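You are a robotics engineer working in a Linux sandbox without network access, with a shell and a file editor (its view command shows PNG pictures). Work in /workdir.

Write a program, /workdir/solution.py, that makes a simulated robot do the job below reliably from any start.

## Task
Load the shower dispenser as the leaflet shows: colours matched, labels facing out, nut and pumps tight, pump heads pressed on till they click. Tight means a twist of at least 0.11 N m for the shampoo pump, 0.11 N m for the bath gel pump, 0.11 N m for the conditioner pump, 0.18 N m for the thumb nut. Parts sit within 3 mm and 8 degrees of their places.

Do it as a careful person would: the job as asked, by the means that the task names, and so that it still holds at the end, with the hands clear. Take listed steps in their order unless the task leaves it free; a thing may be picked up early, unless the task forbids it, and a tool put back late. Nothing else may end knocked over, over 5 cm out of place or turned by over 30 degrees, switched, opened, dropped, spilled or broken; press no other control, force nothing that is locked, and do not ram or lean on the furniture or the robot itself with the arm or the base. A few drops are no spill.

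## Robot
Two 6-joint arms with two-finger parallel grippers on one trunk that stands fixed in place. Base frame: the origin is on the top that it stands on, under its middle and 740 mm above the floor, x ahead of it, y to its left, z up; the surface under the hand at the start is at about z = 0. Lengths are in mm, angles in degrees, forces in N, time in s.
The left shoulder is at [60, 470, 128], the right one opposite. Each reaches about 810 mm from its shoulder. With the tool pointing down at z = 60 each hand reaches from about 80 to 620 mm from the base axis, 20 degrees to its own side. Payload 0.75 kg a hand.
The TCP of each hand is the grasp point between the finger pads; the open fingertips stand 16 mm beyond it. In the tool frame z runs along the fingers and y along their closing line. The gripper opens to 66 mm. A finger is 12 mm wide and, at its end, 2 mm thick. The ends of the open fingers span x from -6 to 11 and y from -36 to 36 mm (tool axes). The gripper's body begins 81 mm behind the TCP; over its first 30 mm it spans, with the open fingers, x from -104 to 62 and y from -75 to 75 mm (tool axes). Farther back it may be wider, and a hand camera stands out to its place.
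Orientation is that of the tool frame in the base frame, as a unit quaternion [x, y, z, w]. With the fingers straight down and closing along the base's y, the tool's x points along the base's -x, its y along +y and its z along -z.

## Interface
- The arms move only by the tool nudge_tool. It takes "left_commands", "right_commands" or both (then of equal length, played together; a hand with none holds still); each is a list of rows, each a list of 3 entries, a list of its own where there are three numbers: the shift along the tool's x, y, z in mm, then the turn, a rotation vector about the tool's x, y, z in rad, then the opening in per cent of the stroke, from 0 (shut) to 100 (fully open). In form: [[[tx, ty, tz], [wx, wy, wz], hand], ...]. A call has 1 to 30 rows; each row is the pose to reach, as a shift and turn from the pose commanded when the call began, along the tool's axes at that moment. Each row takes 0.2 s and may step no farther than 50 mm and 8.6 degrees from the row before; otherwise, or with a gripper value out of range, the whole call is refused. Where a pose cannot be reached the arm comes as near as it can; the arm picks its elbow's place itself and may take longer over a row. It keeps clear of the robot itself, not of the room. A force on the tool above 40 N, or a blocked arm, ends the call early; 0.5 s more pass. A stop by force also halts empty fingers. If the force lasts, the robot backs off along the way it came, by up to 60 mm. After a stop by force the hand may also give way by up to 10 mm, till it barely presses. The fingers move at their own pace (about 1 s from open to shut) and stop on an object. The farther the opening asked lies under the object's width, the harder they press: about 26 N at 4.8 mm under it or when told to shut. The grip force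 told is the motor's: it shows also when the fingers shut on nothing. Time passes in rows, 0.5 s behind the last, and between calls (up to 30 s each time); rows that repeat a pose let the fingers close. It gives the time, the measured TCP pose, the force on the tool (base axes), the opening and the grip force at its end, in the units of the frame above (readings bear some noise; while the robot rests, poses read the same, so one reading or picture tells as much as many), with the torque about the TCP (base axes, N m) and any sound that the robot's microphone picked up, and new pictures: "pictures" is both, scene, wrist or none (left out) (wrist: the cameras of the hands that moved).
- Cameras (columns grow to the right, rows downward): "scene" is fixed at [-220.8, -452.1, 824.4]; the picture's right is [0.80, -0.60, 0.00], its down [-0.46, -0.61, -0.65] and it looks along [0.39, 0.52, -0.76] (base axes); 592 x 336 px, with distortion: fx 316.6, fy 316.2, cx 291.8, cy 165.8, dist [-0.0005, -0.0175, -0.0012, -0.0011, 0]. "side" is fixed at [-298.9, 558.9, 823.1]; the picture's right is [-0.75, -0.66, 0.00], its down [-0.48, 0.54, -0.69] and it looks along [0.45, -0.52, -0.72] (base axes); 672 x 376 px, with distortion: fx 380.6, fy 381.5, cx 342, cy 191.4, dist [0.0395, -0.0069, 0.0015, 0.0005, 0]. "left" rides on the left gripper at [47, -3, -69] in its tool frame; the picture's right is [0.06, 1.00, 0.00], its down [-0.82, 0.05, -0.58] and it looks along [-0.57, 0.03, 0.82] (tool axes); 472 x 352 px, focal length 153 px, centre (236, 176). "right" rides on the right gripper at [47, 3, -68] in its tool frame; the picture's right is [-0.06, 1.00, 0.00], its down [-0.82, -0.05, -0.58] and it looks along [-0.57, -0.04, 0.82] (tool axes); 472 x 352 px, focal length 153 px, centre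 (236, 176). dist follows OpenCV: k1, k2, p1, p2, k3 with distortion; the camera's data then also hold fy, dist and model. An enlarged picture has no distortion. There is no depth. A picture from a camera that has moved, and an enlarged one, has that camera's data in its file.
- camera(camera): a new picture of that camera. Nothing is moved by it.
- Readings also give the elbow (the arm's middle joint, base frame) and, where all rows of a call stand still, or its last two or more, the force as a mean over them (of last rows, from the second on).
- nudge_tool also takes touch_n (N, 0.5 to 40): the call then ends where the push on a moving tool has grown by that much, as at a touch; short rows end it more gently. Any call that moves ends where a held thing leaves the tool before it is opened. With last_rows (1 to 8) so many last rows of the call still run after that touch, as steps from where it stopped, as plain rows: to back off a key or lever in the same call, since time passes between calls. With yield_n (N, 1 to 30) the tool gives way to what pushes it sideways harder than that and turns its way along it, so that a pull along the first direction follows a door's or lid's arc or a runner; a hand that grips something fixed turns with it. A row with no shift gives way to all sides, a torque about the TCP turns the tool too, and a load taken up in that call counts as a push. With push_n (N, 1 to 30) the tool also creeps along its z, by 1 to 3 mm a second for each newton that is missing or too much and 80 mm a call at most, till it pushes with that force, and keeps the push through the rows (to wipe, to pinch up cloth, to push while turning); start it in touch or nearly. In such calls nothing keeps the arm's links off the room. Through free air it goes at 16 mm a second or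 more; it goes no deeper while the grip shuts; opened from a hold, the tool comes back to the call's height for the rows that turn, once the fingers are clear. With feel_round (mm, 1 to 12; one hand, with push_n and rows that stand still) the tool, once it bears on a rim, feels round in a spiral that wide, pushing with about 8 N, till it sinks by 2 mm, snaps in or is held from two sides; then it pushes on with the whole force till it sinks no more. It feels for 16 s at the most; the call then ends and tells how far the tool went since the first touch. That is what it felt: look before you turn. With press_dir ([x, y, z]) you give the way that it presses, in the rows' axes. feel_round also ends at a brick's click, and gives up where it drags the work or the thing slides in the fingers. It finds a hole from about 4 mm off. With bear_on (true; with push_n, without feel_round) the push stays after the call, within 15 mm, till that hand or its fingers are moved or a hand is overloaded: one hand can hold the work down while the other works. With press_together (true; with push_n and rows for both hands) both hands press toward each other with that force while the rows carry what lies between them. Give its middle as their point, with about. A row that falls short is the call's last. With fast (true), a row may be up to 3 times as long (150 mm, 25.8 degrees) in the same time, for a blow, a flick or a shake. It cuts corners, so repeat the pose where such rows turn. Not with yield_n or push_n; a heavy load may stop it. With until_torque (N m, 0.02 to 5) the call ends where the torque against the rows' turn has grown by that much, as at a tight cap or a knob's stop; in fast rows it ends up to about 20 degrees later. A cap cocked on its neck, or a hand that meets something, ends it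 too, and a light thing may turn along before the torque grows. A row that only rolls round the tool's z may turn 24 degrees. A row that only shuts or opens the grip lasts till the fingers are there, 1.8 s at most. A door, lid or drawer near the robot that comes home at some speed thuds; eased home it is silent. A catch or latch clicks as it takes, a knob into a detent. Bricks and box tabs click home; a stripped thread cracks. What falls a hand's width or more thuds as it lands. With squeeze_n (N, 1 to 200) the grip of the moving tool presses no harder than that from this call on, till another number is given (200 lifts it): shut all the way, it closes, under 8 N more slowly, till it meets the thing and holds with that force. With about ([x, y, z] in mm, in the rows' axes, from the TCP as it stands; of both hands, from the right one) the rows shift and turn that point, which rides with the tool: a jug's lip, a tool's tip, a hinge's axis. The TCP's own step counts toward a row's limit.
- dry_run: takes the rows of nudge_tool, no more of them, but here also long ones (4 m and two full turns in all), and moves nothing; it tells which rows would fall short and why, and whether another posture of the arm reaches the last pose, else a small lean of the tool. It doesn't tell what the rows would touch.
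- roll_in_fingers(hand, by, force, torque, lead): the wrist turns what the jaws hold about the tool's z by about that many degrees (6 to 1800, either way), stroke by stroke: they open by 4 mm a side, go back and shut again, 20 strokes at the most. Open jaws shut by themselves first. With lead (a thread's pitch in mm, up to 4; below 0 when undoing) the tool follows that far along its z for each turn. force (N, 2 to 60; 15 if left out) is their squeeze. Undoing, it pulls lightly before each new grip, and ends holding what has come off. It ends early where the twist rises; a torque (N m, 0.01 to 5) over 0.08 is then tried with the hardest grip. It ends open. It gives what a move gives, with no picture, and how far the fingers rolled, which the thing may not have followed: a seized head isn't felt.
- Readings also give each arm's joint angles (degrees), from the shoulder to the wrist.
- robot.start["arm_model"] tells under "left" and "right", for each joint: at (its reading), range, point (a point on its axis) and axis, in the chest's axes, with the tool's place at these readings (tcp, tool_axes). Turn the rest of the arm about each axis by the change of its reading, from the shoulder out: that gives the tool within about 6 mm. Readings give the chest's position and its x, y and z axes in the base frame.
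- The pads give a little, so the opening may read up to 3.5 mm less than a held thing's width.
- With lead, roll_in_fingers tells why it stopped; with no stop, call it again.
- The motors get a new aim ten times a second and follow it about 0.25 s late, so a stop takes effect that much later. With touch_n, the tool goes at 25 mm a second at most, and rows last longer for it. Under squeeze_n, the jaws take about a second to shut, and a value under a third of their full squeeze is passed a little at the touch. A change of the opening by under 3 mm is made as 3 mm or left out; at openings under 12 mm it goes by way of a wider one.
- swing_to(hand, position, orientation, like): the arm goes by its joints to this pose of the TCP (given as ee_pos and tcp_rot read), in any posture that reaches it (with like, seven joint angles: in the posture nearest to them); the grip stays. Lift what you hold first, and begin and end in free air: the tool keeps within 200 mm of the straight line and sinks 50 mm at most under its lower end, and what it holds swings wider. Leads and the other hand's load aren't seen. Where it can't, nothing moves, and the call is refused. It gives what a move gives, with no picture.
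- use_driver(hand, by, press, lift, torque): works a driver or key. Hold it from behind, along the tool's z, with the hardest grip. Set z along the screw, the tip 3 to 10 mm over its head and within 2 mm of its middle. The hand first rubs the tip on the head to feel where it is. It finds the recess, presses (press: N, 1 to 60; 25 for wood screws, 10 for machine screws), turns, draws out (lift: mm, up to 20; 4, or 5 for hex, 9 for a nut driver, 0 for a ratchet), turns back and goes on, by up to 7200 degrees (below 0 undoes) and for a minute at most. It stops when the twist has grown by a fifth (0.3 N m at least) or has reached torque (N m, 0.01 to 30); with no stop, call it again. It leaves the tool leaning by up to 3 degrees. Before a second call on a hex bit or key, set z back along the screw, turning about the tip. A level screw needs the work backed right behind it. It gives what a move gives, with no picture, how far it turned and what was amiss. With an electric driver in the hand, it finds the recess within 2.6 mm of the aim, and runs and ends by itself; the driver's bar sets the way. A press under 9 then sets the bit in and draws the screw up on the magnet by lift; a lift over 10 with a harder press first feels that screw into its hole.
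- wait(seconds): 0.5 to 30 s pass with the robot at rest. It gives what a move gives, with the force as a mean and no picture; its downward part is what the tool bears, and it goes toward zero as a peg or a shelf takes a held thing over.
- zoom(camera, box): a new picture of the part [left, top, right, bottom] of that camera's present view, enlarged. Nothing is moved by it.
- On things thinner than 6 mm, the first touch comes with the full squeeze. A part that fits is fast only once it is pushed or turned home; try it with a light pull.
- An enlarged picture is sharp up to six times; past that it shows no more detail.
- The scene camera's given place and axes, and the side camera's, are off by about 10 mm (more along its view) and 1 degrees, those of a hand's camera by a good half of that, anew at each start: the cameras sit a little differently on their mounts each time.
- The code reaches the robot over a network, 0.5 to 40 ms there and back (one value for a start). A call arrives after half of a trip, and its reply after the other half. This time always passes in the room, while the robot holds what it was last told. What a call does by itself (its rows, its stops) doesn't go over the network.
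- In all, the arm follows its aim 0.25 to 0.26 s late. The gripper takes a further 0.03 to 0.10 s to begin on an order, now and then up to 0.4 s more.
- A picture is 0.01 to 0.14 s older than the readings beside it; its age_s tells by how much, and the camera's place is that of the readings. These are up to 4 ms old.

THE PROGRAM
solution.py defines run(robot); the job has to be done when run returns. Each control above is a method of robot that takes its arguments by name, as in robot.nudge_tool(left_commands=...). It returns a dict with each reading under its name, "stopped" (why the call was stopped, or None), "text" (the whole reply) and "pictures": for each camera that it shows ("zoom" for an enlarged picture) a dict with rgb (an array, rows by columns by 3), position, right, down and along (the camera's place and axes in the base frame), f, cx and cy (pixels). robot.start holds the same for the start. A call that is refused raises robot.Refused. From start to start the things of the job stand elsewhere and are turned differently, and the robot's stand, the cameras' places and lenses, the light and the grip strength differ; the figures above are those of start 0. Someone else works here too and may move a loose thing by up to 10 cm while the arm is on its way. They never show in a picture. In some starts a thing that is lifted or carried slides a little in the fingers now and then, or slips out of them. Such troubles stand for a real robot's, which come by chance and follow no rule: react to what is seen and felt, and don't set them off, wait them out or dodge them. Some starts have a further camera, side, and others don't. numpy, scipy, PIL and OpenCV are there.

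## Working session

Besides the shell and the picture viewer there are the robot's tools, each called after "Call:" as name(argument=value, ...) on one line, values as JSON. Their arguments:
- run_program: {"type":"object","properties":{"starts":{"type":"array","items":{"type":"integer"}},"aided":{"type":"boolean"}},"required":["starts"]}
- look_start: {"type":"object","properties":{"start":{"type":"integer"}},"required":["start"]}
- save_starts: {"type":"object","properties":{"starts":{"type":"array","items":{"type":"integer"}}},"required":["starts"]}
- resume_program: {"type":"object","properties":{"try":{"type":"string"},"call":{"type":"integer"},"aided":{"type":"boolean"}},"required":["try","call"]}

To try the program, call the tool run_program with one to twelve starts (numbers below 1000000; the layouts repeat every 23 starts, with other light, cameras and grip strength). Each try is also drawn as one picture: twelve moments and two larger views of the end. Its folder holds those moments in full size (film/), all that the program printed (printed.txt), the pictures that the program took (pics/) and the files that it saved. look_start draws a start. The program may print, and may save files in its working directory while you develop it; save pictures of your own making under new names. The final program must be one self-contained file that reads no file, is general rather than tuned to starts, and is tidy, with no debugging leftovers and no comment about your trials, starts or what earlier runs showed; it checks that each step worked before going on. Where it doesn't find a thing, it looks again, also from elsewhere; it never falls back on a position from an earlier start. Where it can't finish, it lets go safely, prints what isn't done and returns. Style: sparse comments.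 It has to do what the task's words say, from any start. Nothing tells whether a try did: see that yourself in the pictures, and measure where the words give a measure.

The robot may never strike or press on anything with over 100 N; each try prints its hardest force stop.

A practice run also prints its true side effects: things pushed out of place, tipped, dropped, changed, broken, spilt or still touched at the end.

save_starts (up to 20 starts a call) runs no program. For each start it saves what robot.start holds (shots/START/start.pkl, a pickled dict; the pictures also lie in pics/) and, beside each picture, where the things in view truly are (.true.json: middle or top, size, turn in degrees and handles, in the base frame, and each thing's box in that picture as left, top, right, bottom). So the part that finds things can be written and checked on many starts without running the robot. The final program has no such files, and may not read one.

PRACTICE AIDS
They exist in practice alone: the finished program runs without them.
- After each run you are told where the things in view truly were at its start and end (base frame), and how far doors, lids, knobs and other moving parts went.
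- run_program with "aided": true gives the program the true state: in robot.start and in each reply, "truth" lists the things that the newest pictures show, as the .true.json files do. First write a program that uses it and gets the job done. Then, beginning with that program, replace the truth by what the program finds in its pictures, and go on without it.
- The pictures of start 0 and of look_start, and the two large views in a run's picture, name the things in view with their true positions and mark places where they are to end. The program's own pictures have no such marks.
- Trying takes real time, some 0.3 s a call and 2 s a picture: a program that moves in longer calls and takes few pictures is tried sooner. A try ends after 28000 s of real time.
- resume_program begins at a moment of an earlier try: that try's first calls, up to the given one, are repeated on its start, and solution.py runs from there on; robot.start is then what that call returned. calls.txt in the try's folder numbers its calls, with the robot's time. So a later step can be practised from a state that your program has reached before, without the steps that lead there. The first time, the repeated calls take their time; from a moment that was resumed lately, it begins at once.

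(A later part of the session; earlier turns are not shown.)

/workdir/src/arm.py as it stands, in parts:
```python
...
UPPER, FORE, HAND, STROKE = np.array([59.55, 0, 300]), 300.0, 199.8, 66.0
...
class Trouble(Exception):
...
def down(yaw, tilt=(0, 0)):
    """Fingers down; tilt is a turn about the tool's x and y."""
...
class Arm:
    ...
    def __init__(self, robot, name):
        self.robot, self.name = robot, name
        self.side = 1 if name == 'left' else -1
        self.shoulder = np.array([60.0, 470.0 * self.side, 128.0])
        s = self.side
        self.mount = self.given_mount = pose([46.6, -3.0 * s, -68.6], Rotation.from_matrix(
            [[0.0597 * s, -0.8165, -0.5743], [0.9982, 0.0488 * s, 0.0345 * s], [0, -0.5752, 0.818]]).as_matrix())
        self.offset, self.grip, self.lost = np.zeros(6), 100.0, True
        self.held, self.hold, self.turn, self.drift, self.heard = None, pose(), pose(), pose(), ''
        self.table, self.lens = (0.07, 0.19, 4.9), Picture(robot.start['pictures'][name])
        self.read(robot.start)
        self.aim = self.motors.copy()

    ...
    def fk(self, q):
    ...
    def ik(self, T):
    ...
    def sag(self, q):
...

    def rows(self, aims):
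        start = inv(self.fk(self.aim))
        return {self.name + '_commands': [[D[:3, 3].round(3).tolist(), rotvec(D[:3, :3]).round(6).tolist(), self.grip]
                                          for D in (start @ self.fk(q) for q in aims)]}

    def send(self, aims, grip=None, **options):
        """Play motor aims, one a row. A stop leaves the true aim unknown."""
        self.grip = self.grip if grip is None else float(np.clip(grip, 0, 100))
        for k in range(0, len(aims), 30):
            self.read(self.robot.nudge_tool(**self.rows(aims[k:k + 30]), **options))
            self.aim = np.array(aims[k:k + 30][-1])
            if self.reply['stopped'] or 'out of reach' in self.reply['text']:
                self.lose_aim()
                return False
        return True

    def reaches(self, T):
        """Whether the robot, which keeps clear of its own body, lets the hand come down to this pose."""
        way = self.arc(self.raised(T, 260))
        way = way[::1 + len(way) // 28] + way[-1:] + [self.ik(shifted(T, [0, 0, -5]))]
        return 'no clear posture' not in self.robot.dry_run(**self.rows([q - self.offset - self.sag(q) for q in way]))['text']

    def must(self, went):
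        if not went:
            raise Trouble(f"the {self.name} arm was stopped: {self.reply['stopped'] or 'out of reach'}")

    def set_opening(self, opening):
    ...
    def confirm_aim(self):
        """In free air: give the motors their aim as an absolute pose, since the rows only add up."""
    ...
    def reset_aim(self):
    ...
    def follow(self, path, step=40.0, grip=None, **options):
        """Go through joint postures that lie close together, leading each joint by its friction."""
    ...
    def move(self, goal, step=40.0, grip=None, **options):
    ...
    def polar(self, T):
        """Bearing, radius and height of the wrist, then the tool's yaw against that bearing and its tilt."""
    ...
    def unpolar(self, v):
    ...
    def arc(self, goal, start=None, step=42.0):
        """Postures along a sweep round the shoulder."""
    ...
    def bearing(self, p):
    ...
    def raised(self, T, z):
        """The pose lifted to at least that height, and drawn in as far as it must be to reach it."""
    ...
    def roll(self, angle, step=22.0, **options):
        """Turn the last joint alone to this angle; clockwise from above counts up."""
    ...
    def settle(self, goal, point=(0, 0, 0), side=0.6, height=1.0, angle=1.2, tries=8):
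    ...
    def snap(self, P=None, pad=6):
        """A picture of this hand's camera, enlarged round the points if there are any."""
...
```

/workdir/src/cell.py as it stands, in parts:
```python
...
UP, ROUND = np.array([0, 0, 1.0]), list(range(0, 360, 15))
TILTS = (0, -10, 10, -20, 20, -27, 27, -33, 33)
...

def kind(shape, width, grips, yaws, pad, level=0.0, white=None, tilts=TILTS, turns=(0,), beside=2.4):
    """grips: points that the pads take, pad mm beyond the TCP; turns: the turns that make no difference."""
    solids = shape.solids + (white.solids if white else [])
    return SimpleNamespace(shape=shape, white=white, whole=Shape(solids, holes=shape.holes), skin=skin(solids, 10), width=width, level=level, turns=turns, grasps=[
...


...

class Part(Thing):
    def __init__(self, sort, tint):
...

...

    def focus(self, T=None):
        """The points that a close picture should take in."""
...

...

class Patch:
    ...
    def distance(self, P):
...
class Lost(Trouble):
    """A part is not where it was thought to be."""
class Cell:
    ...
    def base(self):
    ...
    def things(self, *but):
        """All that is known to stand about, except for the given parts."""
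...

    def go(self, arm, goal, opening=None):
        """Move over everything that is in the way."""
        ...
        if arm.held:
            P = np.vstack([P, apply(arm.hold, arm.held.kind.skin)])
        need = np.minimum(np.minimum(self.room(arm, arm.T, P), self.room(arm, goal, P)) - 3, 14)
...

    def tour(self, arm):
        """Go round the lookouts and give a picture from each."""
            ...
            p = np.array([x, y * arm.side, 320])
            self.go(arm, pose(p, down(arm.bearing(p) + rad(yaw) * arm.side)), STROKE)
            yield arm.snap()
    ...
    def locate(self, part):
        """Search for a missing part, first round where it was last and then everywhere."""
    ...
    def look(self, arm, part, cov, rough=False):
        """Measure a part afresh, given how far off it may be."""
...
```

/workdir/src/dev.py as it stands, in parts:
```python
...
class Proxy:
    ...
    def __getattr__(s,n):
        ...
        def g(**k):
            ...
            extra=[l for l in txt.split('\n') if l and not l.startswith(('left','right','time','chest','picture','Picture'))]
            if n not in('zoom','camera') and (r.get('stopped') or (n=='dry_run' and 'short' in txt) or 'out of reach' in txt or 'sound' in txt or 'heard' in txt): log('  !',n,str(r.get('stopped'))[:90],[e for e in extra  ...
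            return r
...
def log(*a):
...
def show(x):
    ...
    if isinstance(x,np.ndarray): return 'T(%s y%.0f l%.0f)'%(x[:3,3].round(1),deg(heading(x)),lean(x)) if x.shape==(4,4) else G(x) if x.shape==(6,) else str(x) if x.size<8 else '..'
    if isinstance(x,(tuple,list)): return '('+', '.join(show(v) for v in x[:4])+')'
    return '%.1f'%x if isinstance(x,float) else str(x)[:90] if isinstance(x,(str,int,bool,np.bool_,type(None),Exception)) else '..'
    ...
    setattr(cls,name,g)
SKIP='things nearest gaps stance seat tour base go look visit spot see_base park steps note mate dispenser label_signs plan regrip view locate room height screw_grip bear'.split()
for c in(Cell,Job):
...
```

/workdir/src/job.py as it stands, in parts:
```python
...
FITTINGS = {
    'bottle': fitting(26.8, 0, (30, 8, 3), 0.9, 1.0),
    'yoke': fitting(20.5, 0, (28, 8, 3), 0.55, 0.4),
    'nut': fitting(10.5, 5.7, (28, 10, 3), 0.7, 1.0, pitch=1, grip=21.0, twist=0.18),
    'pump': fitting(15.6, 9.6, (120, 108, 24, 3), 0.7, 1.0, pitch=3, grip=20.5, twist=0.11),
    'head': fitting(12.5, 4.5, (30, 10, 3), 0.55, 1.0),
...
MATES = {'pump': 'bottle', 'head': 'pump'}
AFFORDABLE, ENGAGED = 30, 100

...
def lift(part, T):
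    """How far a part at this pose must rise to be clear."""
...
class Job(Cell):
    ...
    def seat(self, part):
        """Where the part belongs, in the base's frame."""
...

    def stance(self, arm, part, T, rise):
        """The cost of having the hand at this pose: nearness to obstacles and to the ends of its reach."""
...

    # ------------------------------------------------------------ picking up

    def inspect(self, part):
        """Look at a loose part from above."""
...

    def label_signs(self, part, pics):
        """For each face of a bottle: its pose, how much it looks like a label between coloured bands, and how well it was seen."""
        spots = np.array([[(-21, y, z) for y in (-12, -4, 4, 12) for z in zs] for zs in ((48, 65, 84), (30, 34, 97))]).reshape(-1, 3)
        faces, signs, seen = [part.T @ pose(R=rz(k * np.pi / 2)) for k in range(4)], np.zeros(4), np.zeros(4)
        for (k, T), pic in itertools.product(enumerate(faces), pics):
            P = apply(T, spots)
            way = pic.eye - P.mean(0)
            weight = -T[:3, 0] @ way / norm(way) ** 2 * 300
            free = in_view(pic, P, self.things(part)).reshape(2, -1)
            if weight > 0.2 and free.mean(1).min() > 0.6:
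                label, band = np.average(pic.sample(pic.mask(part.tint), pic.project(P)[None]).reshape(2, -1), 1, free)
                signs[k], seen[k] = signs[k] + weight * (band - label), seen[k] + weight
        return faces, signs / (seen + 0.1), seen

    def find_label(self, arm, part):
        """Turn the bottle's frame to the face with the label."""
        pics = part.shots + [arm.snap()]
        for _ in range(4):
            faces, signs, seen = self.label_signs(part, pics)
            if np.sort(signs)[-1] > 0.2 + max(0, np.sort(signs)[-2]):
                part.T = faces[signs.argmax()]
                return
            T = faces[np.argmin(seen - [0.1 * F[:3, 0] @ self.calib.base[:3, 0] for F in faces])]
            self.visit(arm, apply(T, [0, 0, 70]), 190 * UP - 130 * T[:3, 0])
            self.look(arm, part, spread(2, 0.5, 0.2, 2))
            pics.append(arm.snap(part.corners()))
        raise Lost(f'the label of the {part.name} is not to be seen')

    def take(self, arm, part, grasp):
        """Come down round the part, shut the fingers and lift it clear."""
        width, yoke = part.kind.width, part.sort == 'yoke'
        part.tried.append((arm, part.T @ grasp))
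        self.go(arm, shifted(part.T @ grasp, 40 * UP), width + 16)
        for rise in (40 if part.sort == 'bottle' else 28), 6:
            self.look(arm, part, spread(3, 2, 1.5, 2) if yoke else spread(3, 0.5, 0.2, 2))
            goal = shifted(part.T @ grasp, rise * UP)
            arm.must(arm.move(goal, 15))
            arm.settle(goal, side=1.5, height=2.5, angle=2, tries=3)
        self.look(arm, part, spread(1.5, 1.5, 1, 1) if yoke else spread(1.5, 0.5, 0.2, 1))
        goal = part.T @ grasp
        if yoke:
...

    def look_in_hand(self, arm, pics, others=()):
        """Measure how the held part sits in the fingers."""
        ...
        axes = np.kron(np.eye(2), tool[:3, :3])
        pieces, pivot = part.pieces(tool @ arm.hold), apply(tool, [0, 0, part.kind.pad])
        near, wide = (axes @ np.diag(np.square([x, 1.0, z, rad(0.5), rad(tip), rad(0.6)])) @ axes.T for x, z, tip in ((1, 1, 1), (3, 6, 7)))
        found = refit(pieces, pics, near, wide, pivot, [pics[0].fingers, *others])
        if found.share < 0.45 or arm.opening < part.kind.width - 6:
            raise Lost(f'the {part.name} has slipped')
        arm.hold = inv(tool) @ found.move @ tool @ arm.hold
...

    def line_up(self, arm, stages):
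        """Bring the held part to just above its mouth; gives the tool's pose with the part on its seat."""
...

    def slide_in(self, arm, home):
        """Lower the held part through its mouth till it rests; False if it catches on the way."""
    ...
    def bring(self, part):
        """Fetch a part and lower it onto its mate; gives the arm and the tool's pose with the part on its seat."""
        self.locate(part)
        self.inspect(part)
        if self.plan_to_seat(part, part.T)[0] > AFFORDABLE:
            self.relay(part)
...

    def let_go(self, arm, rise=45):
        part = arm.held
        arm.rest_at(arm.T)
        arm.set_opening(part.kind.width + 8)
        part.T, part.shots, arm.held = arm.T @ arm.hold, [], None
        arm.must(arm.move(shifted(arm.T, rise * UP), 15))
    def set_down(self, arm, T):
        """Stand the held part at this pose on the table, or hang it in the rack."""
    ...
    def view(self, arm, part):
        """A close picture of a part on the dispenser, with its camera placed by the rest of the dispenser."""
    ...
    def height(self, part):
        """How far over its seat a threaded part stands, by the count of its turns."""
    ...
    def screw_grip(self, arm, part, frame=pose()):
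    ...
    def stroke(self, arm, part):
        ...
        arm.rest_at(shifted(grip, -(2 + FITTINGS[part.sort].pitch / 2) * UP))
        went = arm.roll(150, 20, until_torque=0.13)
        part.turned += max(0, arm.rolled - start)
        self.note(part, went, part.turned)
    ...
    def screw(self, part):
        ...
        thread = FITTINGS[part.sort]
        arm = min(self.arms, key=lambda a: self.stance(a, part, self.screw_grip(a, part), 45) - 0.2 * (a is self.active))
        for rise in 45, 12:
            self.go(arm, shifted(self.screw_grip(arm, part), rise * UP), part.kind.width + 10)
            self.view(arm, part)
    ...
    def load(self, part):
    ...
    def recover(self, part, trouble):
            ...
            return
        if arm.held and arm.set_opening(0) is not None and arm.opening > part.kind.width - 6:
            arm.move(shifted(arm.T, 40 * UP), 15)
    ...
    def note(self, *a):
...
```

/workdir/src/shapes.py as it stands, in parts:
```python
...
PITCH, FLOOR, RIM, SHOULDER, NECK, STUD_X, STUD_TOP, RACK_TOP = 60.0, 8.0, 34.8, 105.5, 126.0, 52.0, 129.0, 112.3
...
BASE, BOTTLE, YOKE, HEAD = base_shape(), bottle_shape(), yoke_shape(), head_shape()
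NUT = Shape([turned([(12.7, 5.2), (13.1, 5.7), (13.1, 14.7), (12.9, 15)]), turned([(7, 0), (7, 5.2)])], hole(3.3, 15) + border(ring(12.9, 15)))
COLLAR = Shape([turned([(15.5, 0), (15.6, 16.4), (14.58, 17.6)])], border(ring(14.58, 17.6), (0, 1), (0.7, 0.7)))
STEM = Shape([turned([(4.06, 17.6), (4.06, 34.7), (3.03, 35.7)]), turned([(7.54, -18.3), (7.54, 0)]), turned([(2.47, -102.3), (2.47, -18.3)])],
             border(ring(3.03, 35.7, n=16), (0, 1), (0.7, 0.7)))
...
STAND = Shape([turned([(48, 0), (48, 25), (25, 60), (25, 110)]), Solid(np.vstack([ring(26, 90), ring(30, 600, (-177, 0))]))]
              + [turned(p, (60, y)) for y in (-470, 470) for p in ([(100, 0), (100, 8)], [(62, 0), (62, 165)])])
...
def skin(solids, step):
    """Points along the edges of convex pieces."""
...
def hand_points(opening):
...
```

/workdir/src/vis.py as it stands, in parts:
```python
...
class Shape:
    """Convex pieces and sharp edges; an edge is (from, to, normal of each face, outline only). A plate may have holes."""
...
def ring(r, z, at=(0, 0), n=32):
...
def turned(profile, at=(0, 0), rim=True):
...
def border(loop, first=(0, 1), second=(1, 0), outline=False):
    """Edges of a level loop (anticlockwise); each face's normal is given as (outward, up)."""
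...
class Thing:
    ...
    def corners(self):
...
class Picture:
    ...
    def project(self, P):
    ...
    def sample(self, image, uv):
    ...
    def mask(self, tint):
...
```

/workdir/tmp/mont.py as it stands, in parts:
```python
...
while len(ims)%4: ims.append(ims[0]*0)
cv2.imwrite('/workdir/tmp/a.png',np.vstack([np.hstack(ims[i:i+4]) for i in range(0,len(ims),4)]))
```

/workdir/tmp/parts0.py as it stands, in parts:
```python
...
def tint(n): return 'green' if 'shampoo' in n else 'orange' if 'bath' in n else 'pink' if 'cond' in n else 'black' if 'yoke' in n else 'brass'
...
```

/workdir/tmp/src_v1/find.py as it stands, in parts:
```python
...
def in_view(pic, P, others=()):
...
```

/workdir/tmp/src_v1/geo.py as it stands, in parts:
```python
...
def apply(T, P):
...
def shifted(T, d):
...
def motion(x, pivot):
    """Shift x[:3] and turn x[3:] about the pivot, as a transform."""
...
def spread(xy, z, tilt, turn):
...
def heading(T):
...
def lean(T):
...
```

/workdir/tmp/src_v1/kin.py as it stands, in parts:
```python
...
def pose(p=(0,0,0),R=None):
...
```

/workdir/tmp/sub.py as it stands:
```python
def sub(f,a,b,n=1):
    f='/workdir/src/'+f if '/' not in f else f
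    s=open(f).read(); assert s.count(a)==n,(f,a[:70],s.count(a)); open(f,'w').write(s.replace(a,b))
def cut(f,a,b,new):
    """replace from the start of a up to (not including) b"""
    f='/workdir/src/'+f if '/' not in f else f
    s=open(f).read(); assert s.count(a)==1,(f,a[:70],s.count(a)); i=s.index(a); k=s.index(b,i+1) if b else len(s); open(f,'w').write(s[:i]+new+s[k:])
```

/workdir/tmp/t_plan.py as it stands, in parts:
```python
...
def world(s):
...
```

```bash
cd /workdir; sed -n 330,344p runs/029_start9/log.txt | cut -c1-200; sed -n 386,440p runs/029_start9/log.txt | cut -c1-200; for s in 0 1; do echo; grep -B14 -m1 "left the tool" runs/022_start$s/log.txt | cut -c1-170; done
```

```text
 308 227.9         ! dry_run None ['every row is in reach']
 308 227.9       < plan_to_seat (7.3, right, T([ 0.   1.  18.3] y-90 l170), T([0. 0. 0.] y90 l0))
 308 227.9       > take right nut T([ 0.   1.  18.3] y-90 l170)
 310 235.7         < go right T([ 23.3 -92.9  61.3] y-115 l170) q[ 98.   7. 116.  -7.  49.  37.]
 311 235.7         fit#105 look brass  0.68 n404 [-0.1 -0.3 -0.4 | -0.2 -0.0 -0.8] sd [0.0 0.1 0.1 | 0.2 0.2 1.0]
 313 237.3         < settle True [-0.6 -0.4 0.9 | -0.5 -0.0 0.4]
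 314 237.3         fit#106 look brass  0.69 n438 [-0.1 -0.2 -0.3 | -0.0 -0.0 -1.2] sd [0.0 0.1 0.1 | 0.2 0.2 0.9]
 315 238.3         < settle True [-0.2 1.1 1.4 | 0.3 0.0 -0.1]
 316 238.3         fit#107 look brass  0.65 n489 [0.2 0.2 -0.4 | 0.3 -0.2 -0.8] sd [0.0 0.0 0.1 | 0.2 0.2 0.7]
 322 243.0         < settle False [0.4 0.3 1.4 | -0.1 1.0 -0.0]
 323 244.0         < set_opening 0.0 -> 25.4 28N
 325 245.3         fit#108 look_in_hand brass  0.73 n376 [-0.0 -0.2 -0.5 | -0.4 -0.0 0.0] sd [0.0 0.1 0.1 | 0.2 0.2 0.5]
 325 245.3         fit#109 look_in_hand brass R 0.73 n377 [-0.1 -0.3 -0.4 | -1.2 0.4 -0.1] sd [0.0 0.1 0.1 | 0.2 0.2 0.5]
 326 247.4         ! nudge_tool stopped in row 5 (right hand): the held thing left the tool; the commanded pose is now the []
 326 247.4   > recover nut the right arm was stopped: stopped in row 5 (right hand): the held thing left the tool; th
 365 267.9       < go right T([ 30.9 -53.2 253.7] y-85 l180) q[94. 12. 69. -0. 99. -0.]
 366 267.9   > recover nut there is no free way
 367 269.6     < set_opening 66.0 -> 66.0 0N
 368 270.9   > load nut
 368 270.9     > bring nut
 370 272.6       < go right T([ 30.9 -53.2 253.7] y-85 l180) q[94. 12. 69.  0. 99. -1.]
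 371 272.6   > recover nut there is no free way
 372 274.3     < set_opening 66.0 -> 66.0 0N
 373 275.4   > load nut
 373 275.4     > bring nut
 375 277.2       < go right T([ 30.9 -53.2 253.7] y-85 l180) q[94. 12. 70. -0. 99. -1.]
 376 277.2   > recover nut there is no free way
 377 278.8     < set_opening 66.0 -> 66.0 0N
 378 280.0   > load nut
 378 280.0     > bring nut
 380 281.8       < go right T([ 30.9 -53.2 253.7] y-85 l180) q[94. 12. 69. -0. 99. -1.]
 381 281.8   > recover nut there is no free way
 382 283.4     < set_opening 66.0 -> 66.0 0N
 383 284.6   > load nut
 383 284.6     > bring nut
 385 286.3       < go right T([ 30.9 -53.2 253.7] y-85 l180) q[94. 12. 70. -0. 99. -0.]
 386 286.3   > recover nut there is no free way
 387 287.9     < set_opening 66.0 -> 66.0 0N
 388 289.3   > load nut
 388 289.3     > bring nut
 390 291.0       < go right T([ 30.9 -53.2 253.7] y-85 l180) q[94. 12. 70. -0. 98. -0.]
 391 291.0 Traceback (most recent call last):
  File "/workdir/src/dev.py", line 99, in main
    j.do(p); j.done.append(p); log('== done',p.name); CK and checkpoint(j,p.sort+'_'+p.tint)
    ~~~~^^^
  File "/workdir/src/dev.py", line 44, in g
    try: r=f(self,*a,**k)
           ~^^^^^^^^^^^^^
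  File "/workdir/src/job.py", line 460, in do
    raise Trouble(f'the {part.name} could not be fitted')
arm.Trouble: the nut could not be fitted


 802 626.5         fit#304 home None  0.83 n709 [-0.1 0.3 -0.4 | -0.2 0.1 -0.1] sd [0.0 0.1 0.1 | 0.1 0.1 0.1]
 802 626.5         fit#305 home green  0.95 n113 [-0.2 -0.6 -0.0 | 0.0 0.0 -0.0] sd [0.0 0.1 0.0 | 0.0 0.0 0.2]
 802 626.5         < home miss [0.1 -0.7 -18.3 | -0.9 0.4 0.0] hold T([13.3  0.2 17.7] y-99 l125) op 29.8
 802 626.5       > slide_in right T([163.9 105.1 141.1] y-106 l125)
 803 627.8         note slide_in 11.15 13.93 tq -0.09 s6 -0.82 F [-0.6, -7.4, 4.7] [160.0, 111.0, 100.0] [30.0, 169.0] 23.0 2
 804 628.9         note slide_in 8.0 12.9 tq -0.2 s6 -0.19 F [-1.0, -2.7, 7.7] [159.0, 110.0, 99.0] [28.0, 170.0] 23.0 5
 804 628.9       < slide_in False
 805 630.4   > recover shampoo pump the shampoo pump does not go in
 806 631.1     < set_opening 0.0 -> 29.8 26N
 807 632.2     > set_down right T([ 224.6 -280.9  115.3] y-26 l0)
 808 636.1       < go right T([ 220.  -286.1  252.3] y-131 l125) q[ 51. -57. 142.  -5.  40.   5.]
 809 636.1       fit#306 look_in_hand green  0.69 n363 [-0.6 -0.7 1.1 | 0.2 0.2 -0.3] sd [0.1 0.1 0.0 | 0.1 0.1 0.5]
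 809 636.1       fit#307 look_in_hand green R 0.70 n364 [-0.6 -0.7 1.1 | 0.2 0.2 -0.3] sd [0.1 0.1 0.0 | 0.1 0.1 0.5]
 811 637.7       < settle True [-0.8 -0.1 0.3 | 0.3 0.0 0.1]
 812 640.5         ! nudge_tool stopped in row 9 (right hand): the held thing left the tool; the commanded pose is now the ['heard: thud']

 897 655.9         fit#348 home None  0.73 n1047 [-0.1 0.3 -0.1 | 0.0 -0.0 0.0] sd [0.0 0.1 0.1 | 0.1 0.1 0.1]
 897 655.9         fit#349 home green  0.80 n75 [0.0 0.2 0.0 | -0.0 -0.0 -0.3] sd [0.1 0.2 0.0 | 0.0 0.0 0.2]
 897 655.9         < home miss [1.2 1.0 -16.6 | 4.2 -1.6 0.0] hold T([12.3  0.2 15. ] y89 l133) op 29.9
 897 655.9       > slide_in right T([161.3   9.6 140. ] y-108 l133)
 898 657.2         note slide_in 11.15 14.63 tq -0.15 s6 -0.37 F [0.0, 2.1, 6.0] [161.0, 11.0, 100.0] [29.0, 170.0] 40.0 4
 899 658.2         note slide_in 8.0 13.99 tq -0.14 s6 0.75 F [-3.6, -11.9, 15.7] [160.0, 11.0, 99.0] [28.0, 170.0] 40.0 6
 899 658.2       < slide_in False
 900 659.3   > recover shampoo pump the shampoo pump does not go in
 901 660.0     < set_opening 0.0 -> 29.9 31N
 902 661.1     > set_down right T([ 217.9 -381.6  115.8] y121 l0)
 903 664.8       < go right T([ 215.8 -383.   251.1] y-151 l133) q[ 34. -68. 140.  -5.  60.   6.]
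 904 664.8       fit#350 look_in_hand green  0.59 n353 [-0.3 -0.2 -0.9 | -3.6 6.7 -0.1] sd [0.1 0.1 0.0 | 0.1 0.1 0.5]
 904 664.8       fit#351 look_in_hand green R 0.58 n352 [-0.4 -0.2 -0.9 | -3.7 6.8 -0.2] sd [0.1 0.1 0.0 | 0.1 0.1 0.5]
 908 668.2       < settle True [-0.7 -0.4 -1.6 | -0.0 0.3 -0.5]
 909 670.9         ! nudge_tool stopped in row 9 (right hand): the held thing left the tool; the commanded pose is now the []
```

```bash
cd /workdir; cat > tmp/dry6.py <<'EOF'
import sys; sys.path.insert(0,'/workdir/src')
import pickle,re
from job import *
from scipy.optimize import differential_evolution
np.set_printoptions(suppress=True,linewidth=200,precision=1)
out=pickle.load(open('runs/031_start4/out.pkl','rb'))
D=[(o[3],'meet the robot' in o[-1]) for o in out if 'at its end' not in o[-1]]
T=np.array([d[0] for d in D]); bad=np.array([d[1] for d in D]); print(len(T),bad.sum())
S=Thing(STAND,pose()); P=hand_points(41)
d=np.array([S.distance(apply(t,P)) for t in T])
print('ok',np.percentile(d[~bad],[0,10,50,90,100]),'bad',np.percentile(d[bad],[0,10,50,90,100]))
def score(x,show=False):
    # two spheres on the hand (x,y,z,r each) vs a capsule on the base axis up to height h
    h=x[0]; m=np.full(len(T),1e9)
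    for c in x[1:].reshape(-1,4):
        p=T[:,:3,:3]@c[:3]+T[:,:3,3]-[60,-470,0]
        m=np.minimum(m,norm(np.c_[p[:,:2],np.maximum(p[:,2]-h,0)],axis=1)-c[3])
    if show: print('errors',((m<0)!=bad).sum())
    return np.logaddexp(0,np.where(bad,m,-m)/2).sum()
for n in 2,3:
    r=differential_evolution(score,[(0,250)]+[(-110,70),(-80,80),(-200,10),(60,190)]*n,seed=1,maxiter=300,tol=1e-3); print(r.x[0],r.x[1:].reshape(-1,4),r.fun); score(r.x,True)
EOF
python tmp/dry6.py
```

```text
620 520
ok [-27.4   5.7  22.4  30.2  32.2] bad [-57.3 -25.3   0.2  14.2  27.7]
0.1912119333368682 [[  0.1  23.6 -55.  161.2]
 [  1.  -22.1 -44.3 153.8]] 52.05477853774576
errors 22
247.39381887112432 [[   0.7   26.6  -38.2  136.9]
 [  -0.5  -15.6 -199.4  140.3]
 [   1.7  -26.6  -25.2  131.9]] 48.592373185828436
errors 20
```

```bash
cd /workdir; cat > tmp/e1.py <<'EOF'
import sys; sys.path.insert(0,'/workdir/tmp')
from sub import *
cut('cell.py','def kind(shape','class Part(Thing)','''def grasps(points, width, pad, yaws, tilts=TILTS):
    """Tool poses on a part; the pads meet it at one of the points, pad mm beyond the TCP."""
    return [SimpleNamespace(T=pose(p, down(rad(yaw), (0, rad(tilt)))) @ pose([-2.4, 0, -pad]), width=width, pad=pad)
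            for p in points for yaw in yaws for tilt in tilts]


def kind(shape, grasps, spare=(), level=0.0, white=None, turns=(0,)):
    """spare: grasps that only serve to move it on the table; turns: the turns that make no difference."""
    solids = shape.solids + (white.solids if white else [])
    whole, outside, width = Shape(solids, holes=shape.holes), skin(solids, 10), grasps[0].width
    return SimpleNamespace(**locals())


KINDS = {
    'bottle': kind(BOTTLE, grasps([(0, 0, 88)], 42, 8, (90, 270)), grasps([(0, 0, 88)], 42, 8, (0, 180))),
    'yoke': kind(YOKE, grasps([(0, y, 2) for y in (-31, 31)], 40, 14, (90, 270), TILTS[:5]), level=8),
    'nut': kind(NUT, grasps([(0, 0, 10)], 26.4, 8, ROUND, TILTS[:5]), turns=ROUND),
    'pump': kind(COLLAR, grasps([(0, 0, 10.5)], 31, 9, ROUND), level=RACK_TOP, white=STEM, turns=ROUND),
    'head': kind(HEAD, grasps([(0, 0, 17)], 25.2, 7, [a + b for a in (0, 180) for b in (0, -15, 15, -30, 30, -40, 40)]),
                 grasps([(-10.8, 0, 16.5)], 46.8, 7, [a + b for a in (90, 270) for b in (0, -12, 12)])),
}


''')
sub('cell.py','arm.held.kind.skin','arm.held.kind.outside')
cut('cell.py','''    def go(self, arm, goal''','''    def tour(self''','''    def use(self, arm):
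        """One arm works at a time; the other is parked."""
        if self.active not in (None, arm):
            self.park(self.active)
        self.active = arm
        arm.reset_aim()

    def route(self, arm, goal, opening):
        """Postures that lead over everything that is in the way; None if there are none."""
        P = hand_points(round(max(arm.opening, opening or 0)))
        if arm.held:
            P = np.vstack([P, apply(arm.hold, arm.held.kind.outside)])
        need = np.minimum(np.minimum(self.room(arm, arm.T, P), self.room(arm, goal, P)) - 3, 14)
        far = norm((goal - arm.T)[:2, 3]) > 50
        lowest = NECK + 12 - min(apply(T, P)[:, 2].min() - T[2, 3] for T in (arm.T, goal)) if far else 0
        least, best = 7, None
        for detour, z in itertools.product((False, True), [lowest] + [z for z in range(90, 361, 30) if z > lowest]):
            stops = [arm.T, arm.raised(arm.T, z), arm.raised(goal, z), goal]
            if detour:
                stops.insert(2, arm.unpolar(np.r_[rad(-55) * arm.side, 330, (arm.polar(stops[1]) + arm.polar(stops[2]))[2:] / 2]))
            path = [q for A, B in zip(stops, stops[1:]) if norm(A - B) > 1e-6 for q in arm.arc(B, A)]
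            short = 0
            for T in (arm.fk(a + (b - a) * u) for a, b in zip([arm.q] + path, path) for u in (0.5, 1)):
                short = max(short, (need - self.room(arm, T, P)).max(), np.inf if arm.slack(T) < -3 else 0)
                if short >= least:
                    break
            if short < least:
                least, best = short - 1, path
            if least < 1:
                break
        return best

    def go(self, arm, *goals, opening=None):
        """Move to the first of the goals that there is a free way to."""
        self.use(arm)
        for path in (self.route(arm, goal, opening) for goal in goals):
            if path:
                arm.must(arm.follow(path, grip=opening and 100 * opening / STROKE))
                arm.confirm_aim()
            if path is not None:
                return
        raise Trouble('there is no free way')

    def park(self, arm):
        self.active = None
        self.go(arm, pose([290, 450 * arm.side, 320], down(0)))
        self.active = None

    def visit(self, arm, target, offset):
        """Bring the hand's camera near target + offset, with the target in its free view."""
        options = []
        for pull, yaw, tilt in itertools.product(range(0, 300, 25), rad(np.arange(-150, 151, 30)), rad([-30, -15, 0, 15])):
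            eye = target + offset + rz(arm.bearing(target)) @ [-pull, 0, 0]
            R = down(arm.bearing(eye) + yaw, (0, tilt))
            x, y, z = R.T @ (target - eye)
            cost = (np.arctan2(-x, z) - 0.12) ** 2 / 0.03 + np.arctan2(y, z) ** 2 / 0.2 + (yaw / 2) ** 2 + (tilt / 0.5) ** 2 + pull / 25
            options.append((cost, pose(eye - R @ arm.mount[:3, 3], R)))
        free = (T for _, T in sorted(options, key=lambda o: o[0])
                if arm.slack(T) > 2 and self.room(arm, T, hand_points(STROKE))[:-1].min() > 15)
        self.go(arm, *itertools.islice(free, 12), opening=STROKE)

''')
sub('cell.py',"down(arm.bearing(p) + rad(yaw) * arm.side)), STROKE)","down(arm.bearing(p) + rad(yaw) * arm.side)), opening=STROKE)")

cut('arm.py','''    def reaches(self''','''    def must(self''','''    def reaches(self, T, opening):
        """Whether the robot, which keeps clear of its own body, lets the hand come down to this pose."""
        key = (T.round(2) + 0.0).tobytes()
        if key not in self.allowed:
            way = self.arc(self.raised(T, 260))
            way = way[::1 + len(way) // 28] + way[-1:] + [self.ik(shifted(T, rz(self.bearing(T[:3, 3])) @ [-2, 0, -4]))]
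            text = self.robot.dry_run(**self.rows([q - self.offset - self.sag(q) for q in way], 100 * opening / STROKE))['text']
            self.allowed[key] = 'no clear posture' not in text and 'another posture' not in text
        return self.allowed[key]

''')
sub('arm.py','''    def rows(self, aims):''','''    def rows(self, aims, grip):''')
sub('arm.py','''.round(6).tolist(), self.grip]''','''.round(6).tolist(), grip]''')
sub('arm.py','''self.rows(aims[k:k + 30])''','''self.rows(aims[k:k + 30], self.grip)''')
sub('arm.py','''self.offset, self.grip, self.lost = np.zeros(6), 100.0, True''','''self.offset, self.grip, self.lost, self.allowed = np.zeros(6), 100.0, True, {}''')
sub('arm.py','''self.held, self.hold, self.turn, self.drift, self.heard = None, pose(), pose(), pose(), \'\'''','''self.held, self.grasp, self.hold, self.turn, self.drift, self.heard = None, None, pose(), pose(), pose(), \'\'''')

cut('job.py','''    def stance(self''','''    # ------------------------------------------------------------ picking up''','''    def stance(self, arm, part, T, rise, width):
        """The cost of having the hand at this pose: nearness to obstacles and to the ends of its reach."""
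        slack = min(arm.slack(T), arm.slack(shifted(T, rise * UP)))
        if slack < 0.5:
            return np.inf
        P = hand_points(round(width + 10))
        gaps = np.minimum(self.room(arm, T, P, part), self.room(arm, shifted(T, 30 * UP), P, part))
        room = min(gaps[:-1].min(), *(STAND.distance(apply(T, P) + z * UP).min() for z in (70, 120, 170)))
        return (max(0, 14 - room) / 5) ** 2 + 20 * max(0, 2 - room) + max(0, -gaps[-1]) / 12 + 4 / (1 + slack) + (arm.ik(T)[5] / 1.6) ** 2

    def plan(self, part, start, goal, rise, grasps):
        """The cheapest way from one pose of a part to another: its cost, arm, grasp and turn about the part's axis."""
        costs, turns = {}, [pose(R=rz(rad(a))) for a in part.kind.turns]

        def key(arm, T):
            return arm.name, (T.round(2) + 0.0).tobytes()

        def stance(arm, T, rise):
            if key(arm, T) not in costs:
                costs[key(arm, T)] = self.stance(arm, part, T, rise, grasp.width)
            return costs[key(arm, T)]

        while True:
            best = SimpleNamespace(cost=AFFORDABLE, arm=None)
            for arm, grasp in itertools.product(self.arms, grasps):
                T = start @ grasp.T
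                cost = ((180 - lean(grasp.T)) / 14) ** 2 + sum(3 for a, old in part.tried if a is arm and norm(gap(old, T)[3:]) < 0.3)
                if cost < best.cost:
                    cost += stance(arm, T, lift(part, start))
                for turn in turns if cost < best.cost else ():
                    if cost + stance(arm, goal @ turn @ grasp.T, rise) < best.cost:
                        best = SimpleNamespace(cost=cost + stance(arm, goal @ turn @ grasp.T, rise), arm=arm, grasp=grasp, turn=turn)
            if best.arm is None:
                return None
            ends = start @ best.grasp.T, goal @ best.turn @ best.grasp.T
            barred = next((T for T in ends if not best.arm.reaches(T, best.grasp.width + 16)), None)
            if barred is None:
                return best
            costs[key(best.arm, barred)] = np.inf

    def plan_to_seat(self, part, start):
        fitting = FITTINGS[part.sort]
        return self.plan(part, start, self.calib.base @ self.seat(part), fitting.mouth + fitting.stages[0], part.kind.grasps)

    def relay(self, part):
        """Set a part down on a free spot from which it can go to its seat."""
        spots = [pose([x, y, 0]) for x in range(20, 301, 40) for y in range(-320, 321, 40)]
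        around = np.vstack([ring(norm(part.shape.points[:, :2], axis=1).max() + 25, 3), [0, 0, 3]])
        spots = [T for T in spots if self.gaps(apply(T, around), part).min() > 8]
        spots.sort(key=lambda T: norm((T - part.T)[:2, 3]) + 2 * norm((T - self.calib.base)[:2, 3]))
        for spot, yaw in itertools.product(spots[:24:2], rad([0, 45, -45, 90, -90])):
            spot = pose(spot[:3, 3], rz(heading(self.calib.base) + yaw))
            way = self.plan(part, part.T, spot, 40, [*part.kind.grasps, *part.kind.spare])
            if way and self.plan_to_seat(part, spot):
                self.take(way.arm, part, way.grasp)
                return self.set_down(way.arm, spot @ way.turn)
        raise Trouble(f'no hand can bring the {part.name} to its place')

''')
cut('job.py','''    def label_signs(self''','''    def look_in_hand(self''','''    def label_signs(self, part, pics):
        """For each face of a bottle: its pose, how much paler its middle is than its ends, and how well it was seen."""
        spots = np.array([[(-21, y, z) for y in (-12, -4, 4, 12) for z in zs] for zs in ((44, 58, 88), (30, 34, 97))]).reshape(-1, 3)
        faces, signs, seen = [part.T @ pose(R=rz(k * np.pi / 2)) for k in range(4)], np.zeros(4), np.zeros(4)
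        for (k, T), pic in itertools.product(enumerate(faces), pics):
            P = apply(T, spots)
            way = pic.eye - P.mean(0)
            weight = -T[:3, 0] @ way / norm(way) ** 2 * 300
            free = in_view(pic, P, self.things(part)).reshape(2, -1)
            if weight > 0.2 and free.mean(1).min() > 0.6:
                pale = np.log(pic.rgb[..., 1] + 4) - 0.6 * pic.mask(part.tint)
                label, band = np.average(pic.sample(pale, pic.project(P)[None]).reshape(2, -1), 1, free)
                signs[k], seen[k] = signs[k] + weight * (label - band), seen[k] + weight
        self.note(part, signs / (seen + 0.1), seen)
        return faces, signs / (seen + 0.1), seen

    def find_label(self, arm, part):
        """Turn the bottle's frame to the face with the label."""
        pics, visits = part.shots + [arm.snap()], np.zeros(4)
        for _ in range(5):
            faces, signs, seen = self.label_signs(part, pics)
            if np.sort(signs)[-1] > 0.25 + max(0, np.sort(signs)[-2]):
                part.T = faces[signs.argmax()]
                return
            k = np.argmin(seen + visits - [0.1 * T[:3, 0] @ self.calib.base[:3, 0] for T in faces])
            visits[k] += 2
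            self.visit(arm, apply(part.T, [0, 0, 70]), 190 * UP - 130 * faces[k][:3, 0])
            self.look(arm, part, spread(2, 0.5, 0.2, 2))
            pics.append(arm.snap(part.corners()))
        raise Lost(f'the label of the {part.name} is not to be seen')

    def take(self, arm, part, grasp):
        """Come down round the part, shut the fingers and lift it clear."""
        width, pad, yoke = grasp.width, np.array([0, 0, grasp.pad]), part.sort == 'yoke'
        part.tried.append((arm, part.T @ grasp.T))
        self.go(arm, shifted(part.T @ grasp.T, 40 * UP), opening=width + 16)
        for rise in (40 if part.sort == 'bottle' else 28), 6:
            self.look(arm, part, spread(3, 2, 1.5, 2) if yoke else spread(3, 0.5, 0.2, 2))
            goal = shifted(part.T @ grasp.T, rise * UP)
            arm.must(arm.move(goal, 15))
            arm.settle(goal, side=1.5, height=2.5, angle=2, tries=3)
        self.look(arm, part, spread(1.5, 1.5, 1, 1) if yoke else spread(1.5, 0.5, 0.2, 1))
        goal = part.T @ grasp.T
        if yoke:
            arm.settle(shifted(goal, 6 * UP), side=0.8, height=2)
            arm.set_opening(width + 6)
            goal = goal @ pose([0, 0, min(0, apply(goal, hand_points(round(width + 6)))[:, 2].min() - part.corners()[:, 2].min() + 1)])
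        arm.must(arm.move(goal, 6))
        arm.settle(goal, pad, side=0.7, height=0.8, tries=5)
        arm.set_opening(0)
        if abs(arm.opening - width + 1.5) > 4:
            raise Lost(f'the fingers missed the {part.name}')
        hold = inv(arm.T) @ part.T
        centring = gap(inv(grasp.T), hold) * [0, 1, 0, 1, 0, len(part.kind.turns) == 1]
        arm.held, arm.grasp, arm.hold = part, grasp, motion(-centring, pad) @ hold
        arm.hold[1, 3] -= apply(arm.hold @ grasp.T, pad)[1]
        arm.must(arm.move(shifted(arm.T, lift(part, part.T) * UP), 15))
        self.look_in_hand(arm, [arm.snap(part.focus(arm.T @ arm.hold), 14)])

''')
sub('job.py','apply(tool, [0, 0, part.kind.pad])','apply(tool, [0, 0, arm.grasp.pad])')
sub('job.py','arm.opening < part.kind.width - 6:\n            raise Lost','arm.opening < arm.grasp.width - 6:\n            raise Lost')
cut('job.py','''    def line_up(self''','''    def slide_in(self''','''    def line_up(self, arm, stages, aside):
        """Bring the held part to just above its mouth; gives the tool's pose with the part on its seat."""
        fitting, home = FITTINGS[arm.held.sort], shifted(self.home(arm), aside)
        for stage in stages:
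            rise, slack = (fitting.mouth + stage) * UP, 1 if stage == stages[-1] else 1.5
            for _ in range(4):
                tip = arm.hold[:3, 3]
                if abs(arm.miss(shifted(home, rise), tip)[2]) > 3:
                    arm.must(arm.move(shifted(home, rise), 12))
                arm.settle(shifted(home, rise), tip, 0.8 * slack * fitting.side, 1.2 * slack ** 2, slack * fitting.angle)
                home = shifted(self.home(arm), aside)
                miss = arm.miss(shifted(home, rise), tip)
                if norm(miss[:2]) < slack * fitting.side and deg(norm(miss[3:])) < 1.5 * slack * fitting.angle:
                    break
        return home

''')
cut('job.py','''        if self.plan_to_seat(part, part.T)[0] > AFFORDABLE:''','''    def let_go(self''','''        way, fitting = self.plan_to_seat(part, part.T), FITTINGS[part.sort]
        if not way:
            self.relay(part)
            return self.bring(part)
        arm, arm.turn = way.arm, way.turn
        self.take(arm, part, way.grasp)
        self.go(arm, shifted(self.calib.base @ self.seat(part) @ arm.turn @ inv(arm.hold), (fitting.mouth + fitting.stages[0]) * UP))
        arm.drift, arm.heard, stages = pose(), '', fitting.stages[1:]
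        for farther, left in SEARCH:
            home = self.line_up(arm, stages, rz(heading(arm.T)) @ [-farther, left, 0])
            if self.slide_in(arm, home):
                return arm, home
            arm.must(arm.move(shifted(home, (fitting.mouth + 8) * UP), 6))
            stages = stages[-1:]
        raise Trouble(f'the {part.name} does not go in')

''')
sub('job.py',"AFFORDABLE, ENGAGED = 30, 100","SEARCH = (0, 0), (0, 0), (1.5, 0), (-1.5, 0), (3, 0), (0, 1.2), (0, -1.2)\nAFFORDABLE, ENGAGED = 30, 100")
sub('job.py',"arm.set_opening(part.kind.width + 8)\n        part.T, part.shots","arm.set_opening(arm.grasp.width + 8)\n        part.T, part.shots")
sub('job.py',"self.screw_grip(a, part), 45)","self.screw_grip(a, part), 45, part.kind.width)")
sub('job.py',"rise * UP), part.kind.width + 10)","rise * UP), opening=part.kind.width + 10)")
sub('job.py',"arm.opening > part.kind.width - 6:","arm.opening > arm.grasp.width - 6:")
cut('job.py','''        went = arm.roll(150, 20''','''        part.turned += max(0, arm.rolled - start)''','''        brisk = np.clip(start + 360 * self.height(part) / FITTINGS[part.sort].pitch - 70, start, 150)
        went = arm.roll(brisk, 20, until_torque=0.13) and (brisk == 150 or arm.roll(150, 8, until_torque=0.13))
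''')
sub('job.py',"'nut': fitting(10.5, 5.7,","'nut': fitting(10.5, 5.9,")
sub('shapes.py',"NUT = Shape([turned([(12.7, 5.2), (13.1, 5.7), (13.1, 14.7), (12.9, 15)])","NUT = Shape([turned([(12.8, 5.2), (13.2, 5.7), (13.2, 14.7), (13, 15)])")
sub('shapes.py',"border(ring(12.9, 15))","border(ring(13, 15))")
sub('dev.py',"SKIP='things","SKIP='use route things")
sub('dev.py',"    if isinstance(x,(tuple,list))","    if isinstance(x,SimpleNamespace): return '{'+', '.join(show(v) for v in vars(x).values())+'}'\n    if isinstance(x,(tuple,list))")
sub('dev.py',"(n=='dry_run' and 'short' in txt) or 'out of reach' in txt","(n!='dry_run' and 'out of reach' in txt)")
EOF
python tmp/e1.py; grep -n "arm, arm.turn" src/job.py; cat tmp/t_plan.py
```

```text
260:        arm, arm.turn = way.arm, way.turn
import sys,json,glob,pickle,time; sys.path[:0]=['src','.','tmp']
from job import *
NAMES={v:k for k,v in COLOURS.items()}
def world(s):
    T={}
    for f in glob.glob(f'shots/{s}/**/*.true.json',recursive=True):
        for t in json.load(open(f))['things']: T[t['name']]=t
    j=Job(SimpleNamespace(start=pickle.load(open(f'shots/{s}/start.pkl','rb'))))
    pp=T['conditioner pump']; yaw=rad(pp['yaw']+90)
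    j.calib.x[24:]=*(np.array(pp['centre'])+rz(yaw)@[-60,270,0])[:2],yaw
    j.pocket=dict(green=60,orange=0,pink=-60); j.truth={}
    for (sort,tint),p in j.parts.items():
        n={'bottle':f'square {COLOURS.get(tint)} bottle','pump':f'{COLOURS.get(tint)} pump','head':f'{COLOURS.get(tint)} pump head','yoke':'locking yoke','nut':'thumb nut'}[sort]
        if n not in T: print(s,'missing',n); continue
        t=T[n]; R=rz(rad(t['yaw']+90)); c=np.array(t['centre'])
        p.T=pose(c-R@{'bottle':[0,0,63],'pump':[0,0,-33.3],'head':[-10.6,0,10.5],'yoke':[22,0,2.5],'nut':[0,0,7.5]}[sort],R)
    j.fixed.append(Thing(RACK,pose([*pp['centre'][:2],0],rz(yaw)),'wood'))
    for a in j.arms:
        def send(aims,grip=None,a=a,**k):
            a.aim=np.array(aims[-1]); a.motors=a.aim+a.sag(a.aim)
            if grip is not None: a.grip=grip; a.opening=grip*.66
            return True
        a.send=send; a.confirm_aim=lambda:None; a.reaches=lambda T:True; a.snap=lambda *x:None; a.lost=False
        a.follow(a.arc(pose([290, 450 * a.side, 320], down(0))))
    return j
if __name__=='__main__':
  for s in map(int,sys.argv[1:]) if sys.argv[1:] else range(23):
    j=world(s); out=[]; t0=time.time()
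    try:
      for a in j.arms:
        list(j.tour(a))
        for offset in (-110, 0, 265), (0, 0, 275), (70, 0, 275): j.visit(a, apply(j.calib.base, [15, 0, 25]), j.calib.base[:3, :3] @ offset)
      for p in j.steps():
        if p.T is None: continue
        j.visit(j.nearest(p.T[:3,3]),apply(p.T, [0, 0, p.shape.points[:, 2].max()]),(260 if p.sort=='yoke' else 190)*UP)
        c,a,g,turn=j.plan_to_seat(p,p.T); out.append('%s%s:%s%d/%.0f'%(p.tint[0].upper(),p.sort[0],a and a.name[0],a and 180-lean(g) or 0,c))
        if c>AFFORDABLE:
            def sd(arm,T): out.append('relay%s'%T[:2,3]); p.T=T
            j.take=lambda *a:None; j.set_down=sd; j.relay(p); c,a,g,turn=j.plan_to_seat(p,p.T)
        f=FITTINGS[p.sort]
        j.go(a,shifted(p.T@g,40*UP),p.kind.width+16); a.move(p.T@g); a.held,a.hold=p,inv(g); a.move(shifted(a.T,lift(p,p.T)*UP),grip=p.kind.width/.66)
        H=j.calib.base@j.seat(p)@turn@g; j.go(a,shifted(H,(f.mouth+f.stages[0])*UP)); a.move(H); a.held=None; a.move(shifted(H,50*UP))
        p.fitted=j.seat(p); j.things()
        j.visit(a, apply(p.T, [0, 0, p.kind.shape.points[:, 2].mean()]), j.calib.base[:3, :3] @ [-105, 0, 150])
        if f.pitch:
            a=min(j.arms, key=lambda a: j.stance(a, p, j.screw_grip(a, p), 45)); j.go(a,shifted(j.screw_grip(a,p),45*UP),p.kind.width+10)
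            j.visit(a, apply(p.T, [0, 0, p.kind.shape.points[:, 2].mean()]), j.calib.base[:3, :3] @ [-105, 0, 150])
      j.park(j.active)
    except Trouble as e:
      import traceback; out.append('FAIL '+str(e)+str([f.lineno for f in traceback.extract_tb(e.__traceback__)]))
    print(s,' '.join(out),'%.0fs'%(time.time()-t0),flush=True)
```

```bash
cd /workdir; cat > tmp/e2.py <<'EOF'
import sys; sys.path.insert(0,'/workdir/tmp')
from sub import *
f='/workdir/tmp/t_plan.py'
sub(f,"a.reaches=lambda T:True","a.reaches=lambda T,o,a=a:norm(apply(T,[[0,y,z] for y in(-26,26) for z in(-38,)])[:,:2]-a.shoulder[:2],axis=1).min()>137")
cut(f,"        c,a,g,turn=j.plan_to_seat(p,p.T); out","        f=FITTINGS","""        w=j.plan_to_seat(p,p.T)
        if not w:
            def sd(arm,T): out.append('relay%s'%T[:2,3]); p.T=T
            j.take=lambda *a:None; j.set_down=sd; j.relay(p); w=j.plan_to_seat(p,p.T)
        c,a,g,turn=w.cost,w.arm,w.grasp.T,w.turn; out.append('%s%s:%s%d/%.0f'%(p.tint[0].upper(),p.sort[0],a and a.name[0],a and 180-lean(g) or 0,c))
""")
sub(f,"40*UP),p.kind.width+16)","40*UP),opening=p.kind.width+16)")
sub(f,"45)); j.go(a,shifted(j.screw_grip(a,p),45*UP),p.kind.width+10)","45,p.kind.width)); j.go(a,shifted(j.screw_grip(a,p),45*UP),opening=p.kind.width+10)")
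cut('job.py',"""        self.locate(part)
        self.inspect(part)
        way, fitting""","""        arm, arm.turn = way""","""        for _ in range(4):
            self.locate(part)
            self.inspect(part)
            way, fitting = self.plan_to_seat(part, part.T), FITTINGS[part.sort]
            if way:
                break
            self.relay(part)
        else:
            raise Trouble(f'no hand can bring the {part.name} to its place')
""")
EOF
python tmp/e2.py; (python tmp/t_plan.py 1 2 4 10 > tmp/o1.txt & python tmp/t_plan.py 14 22 3 > tmp/o2.txt; wait); cat tmp/o1.txt tmp/o2.txt; cat solution.py; du -sh runs; df -h /workdir | tail -1
```

```text
1 Pb:l19/3 Ob:l0/4 Gb:l0/0 By:l0/2 Bn:r0/5 Gp:r10/11 Op:r0/9 Pp:r0/9 Gh:r10/2 FAIL no hand can bring the bath gel head to its place[39, 113] 57s
2 Pb:l19/3 Ob:l0/4 Gb:l0/0 By:l0/2 Bn:r0/5 Gp:r10/11 Op:r0/9 Pp:r0/9 Gh:r0/1 relay[ 100. -240.] Oh:r0/1 Ph:r0/1 25s
4 Pb:l19/3 Ob:l0/4 Gb:l0/0 By:l0/2 Bn:r10/6 Gp:r10/11 Op:r0/9 Pp:r0/9 Gh:r0/1 Oh:r19/3 Ph:r0/2 24s
10 Pb:r0/0 Ob:r10/7 Gb:r0/0 By:r0/2 Bn:l0/5 Gp:l27/19 Op:l19/14 Pp:l0/9 Gh:r10/1 Oh:l10/3 Ph:l0/0 27s
14 relay[100. 120.] Pb:r10/1 Ob:l0/4 Gb:l0/0 By:l0/2 Bn:r10/6 Gp:r10/11 Op:r0/9 Pp:r0/9 Gh:r0/1 relay[ 100. -240.] Oh:r0/1 Ph:r0/1 15s
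22 Pb:l0/1 Ob:l0/4 Gb:l0/0 By:l0/2 Bn:r19/8 Gp:r19/14 Op:r0/10 Pp:r0/9 Gh:r10/1 relay[  60. -120.] Oh:r0/1 Ph:r0/0 14s
3 Pb:l19/2 Ob:l0/4 Gb:l0/0 By:l0/2 Bn:r0/5 Gp:r10/11 Op:r0/9 Pp:r0/9 Gh:r19/3 Oh:r10/2 Ph:r10/2 12s
import sys; sys.path.insert(0,'/workdir/src')
import dev
from dev import *
dev.SAVE=1; dev.FINELOG=False
def run(robot):
    main(robot)
11G	runs
/dev/vda        252G   13G   69G  16% /
```

```bash
cd /workdir; cat > solution.py <<'EOF'
import sys,os; sys.path[:0]=['/workdir/src','/workdir/tmp']
import pickle
from job import *
import t_plan
def run(robot):
    here=os.getcwd(); j=Job(robot); arm=j.arms[1]; arm.reset_aim()
    arm.follow(arm.arc(arm.raised(arm.T,300))); arm.follow(arm.arc(pose([150,-300,250],down(rad(60)))),grip=62); arm.confirm_aim()
    out=[]; os.chdir('/workdir')
    for s in 1,2,4,14,22:
        w=t_plan.world(s)
        for p in w.parts.values():
            if p.sort!='head': p.T=None
        p=min((p for p in w.parts.values() if p.sort=='head'),key=lambda p:norm(p.T[:2,3]-arm.shoulder[:2]))
        c=[]
        for (pt,width,yaws) in ((0,0,17),25.2,(0,-15,15,-30,30,-40,40)),((-10.8,0,16.5),46.8,(90,78,102)):
          for yaw,flip,tilt,roll,pad in itertools.product(yaws,(0,180),(0,-10,10,-20,20,-30,30,-45,45),(0,-15,15),(8,)):
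            T=p.T@pose(pt,down(rad(yaw+flip),(0,rad(tilt)))@rx(rad(roll)))@pose([-2.4,0,-pad])
            cost=w.stance(w.arms[1],p,T,40,width)
            if cost<40: c.append((cost,width,yaw+flip,tilt,roll,T))
        for x in sorted(c,key=lambda x:x[0])[:260]:
            out.append((s,*x,arm.reaches(x[-1],x[1]+16)))
    os.chdir(here); pickle.dump(out,open('out.pkl','wb'))
EOF
```

```text
(no output)
```

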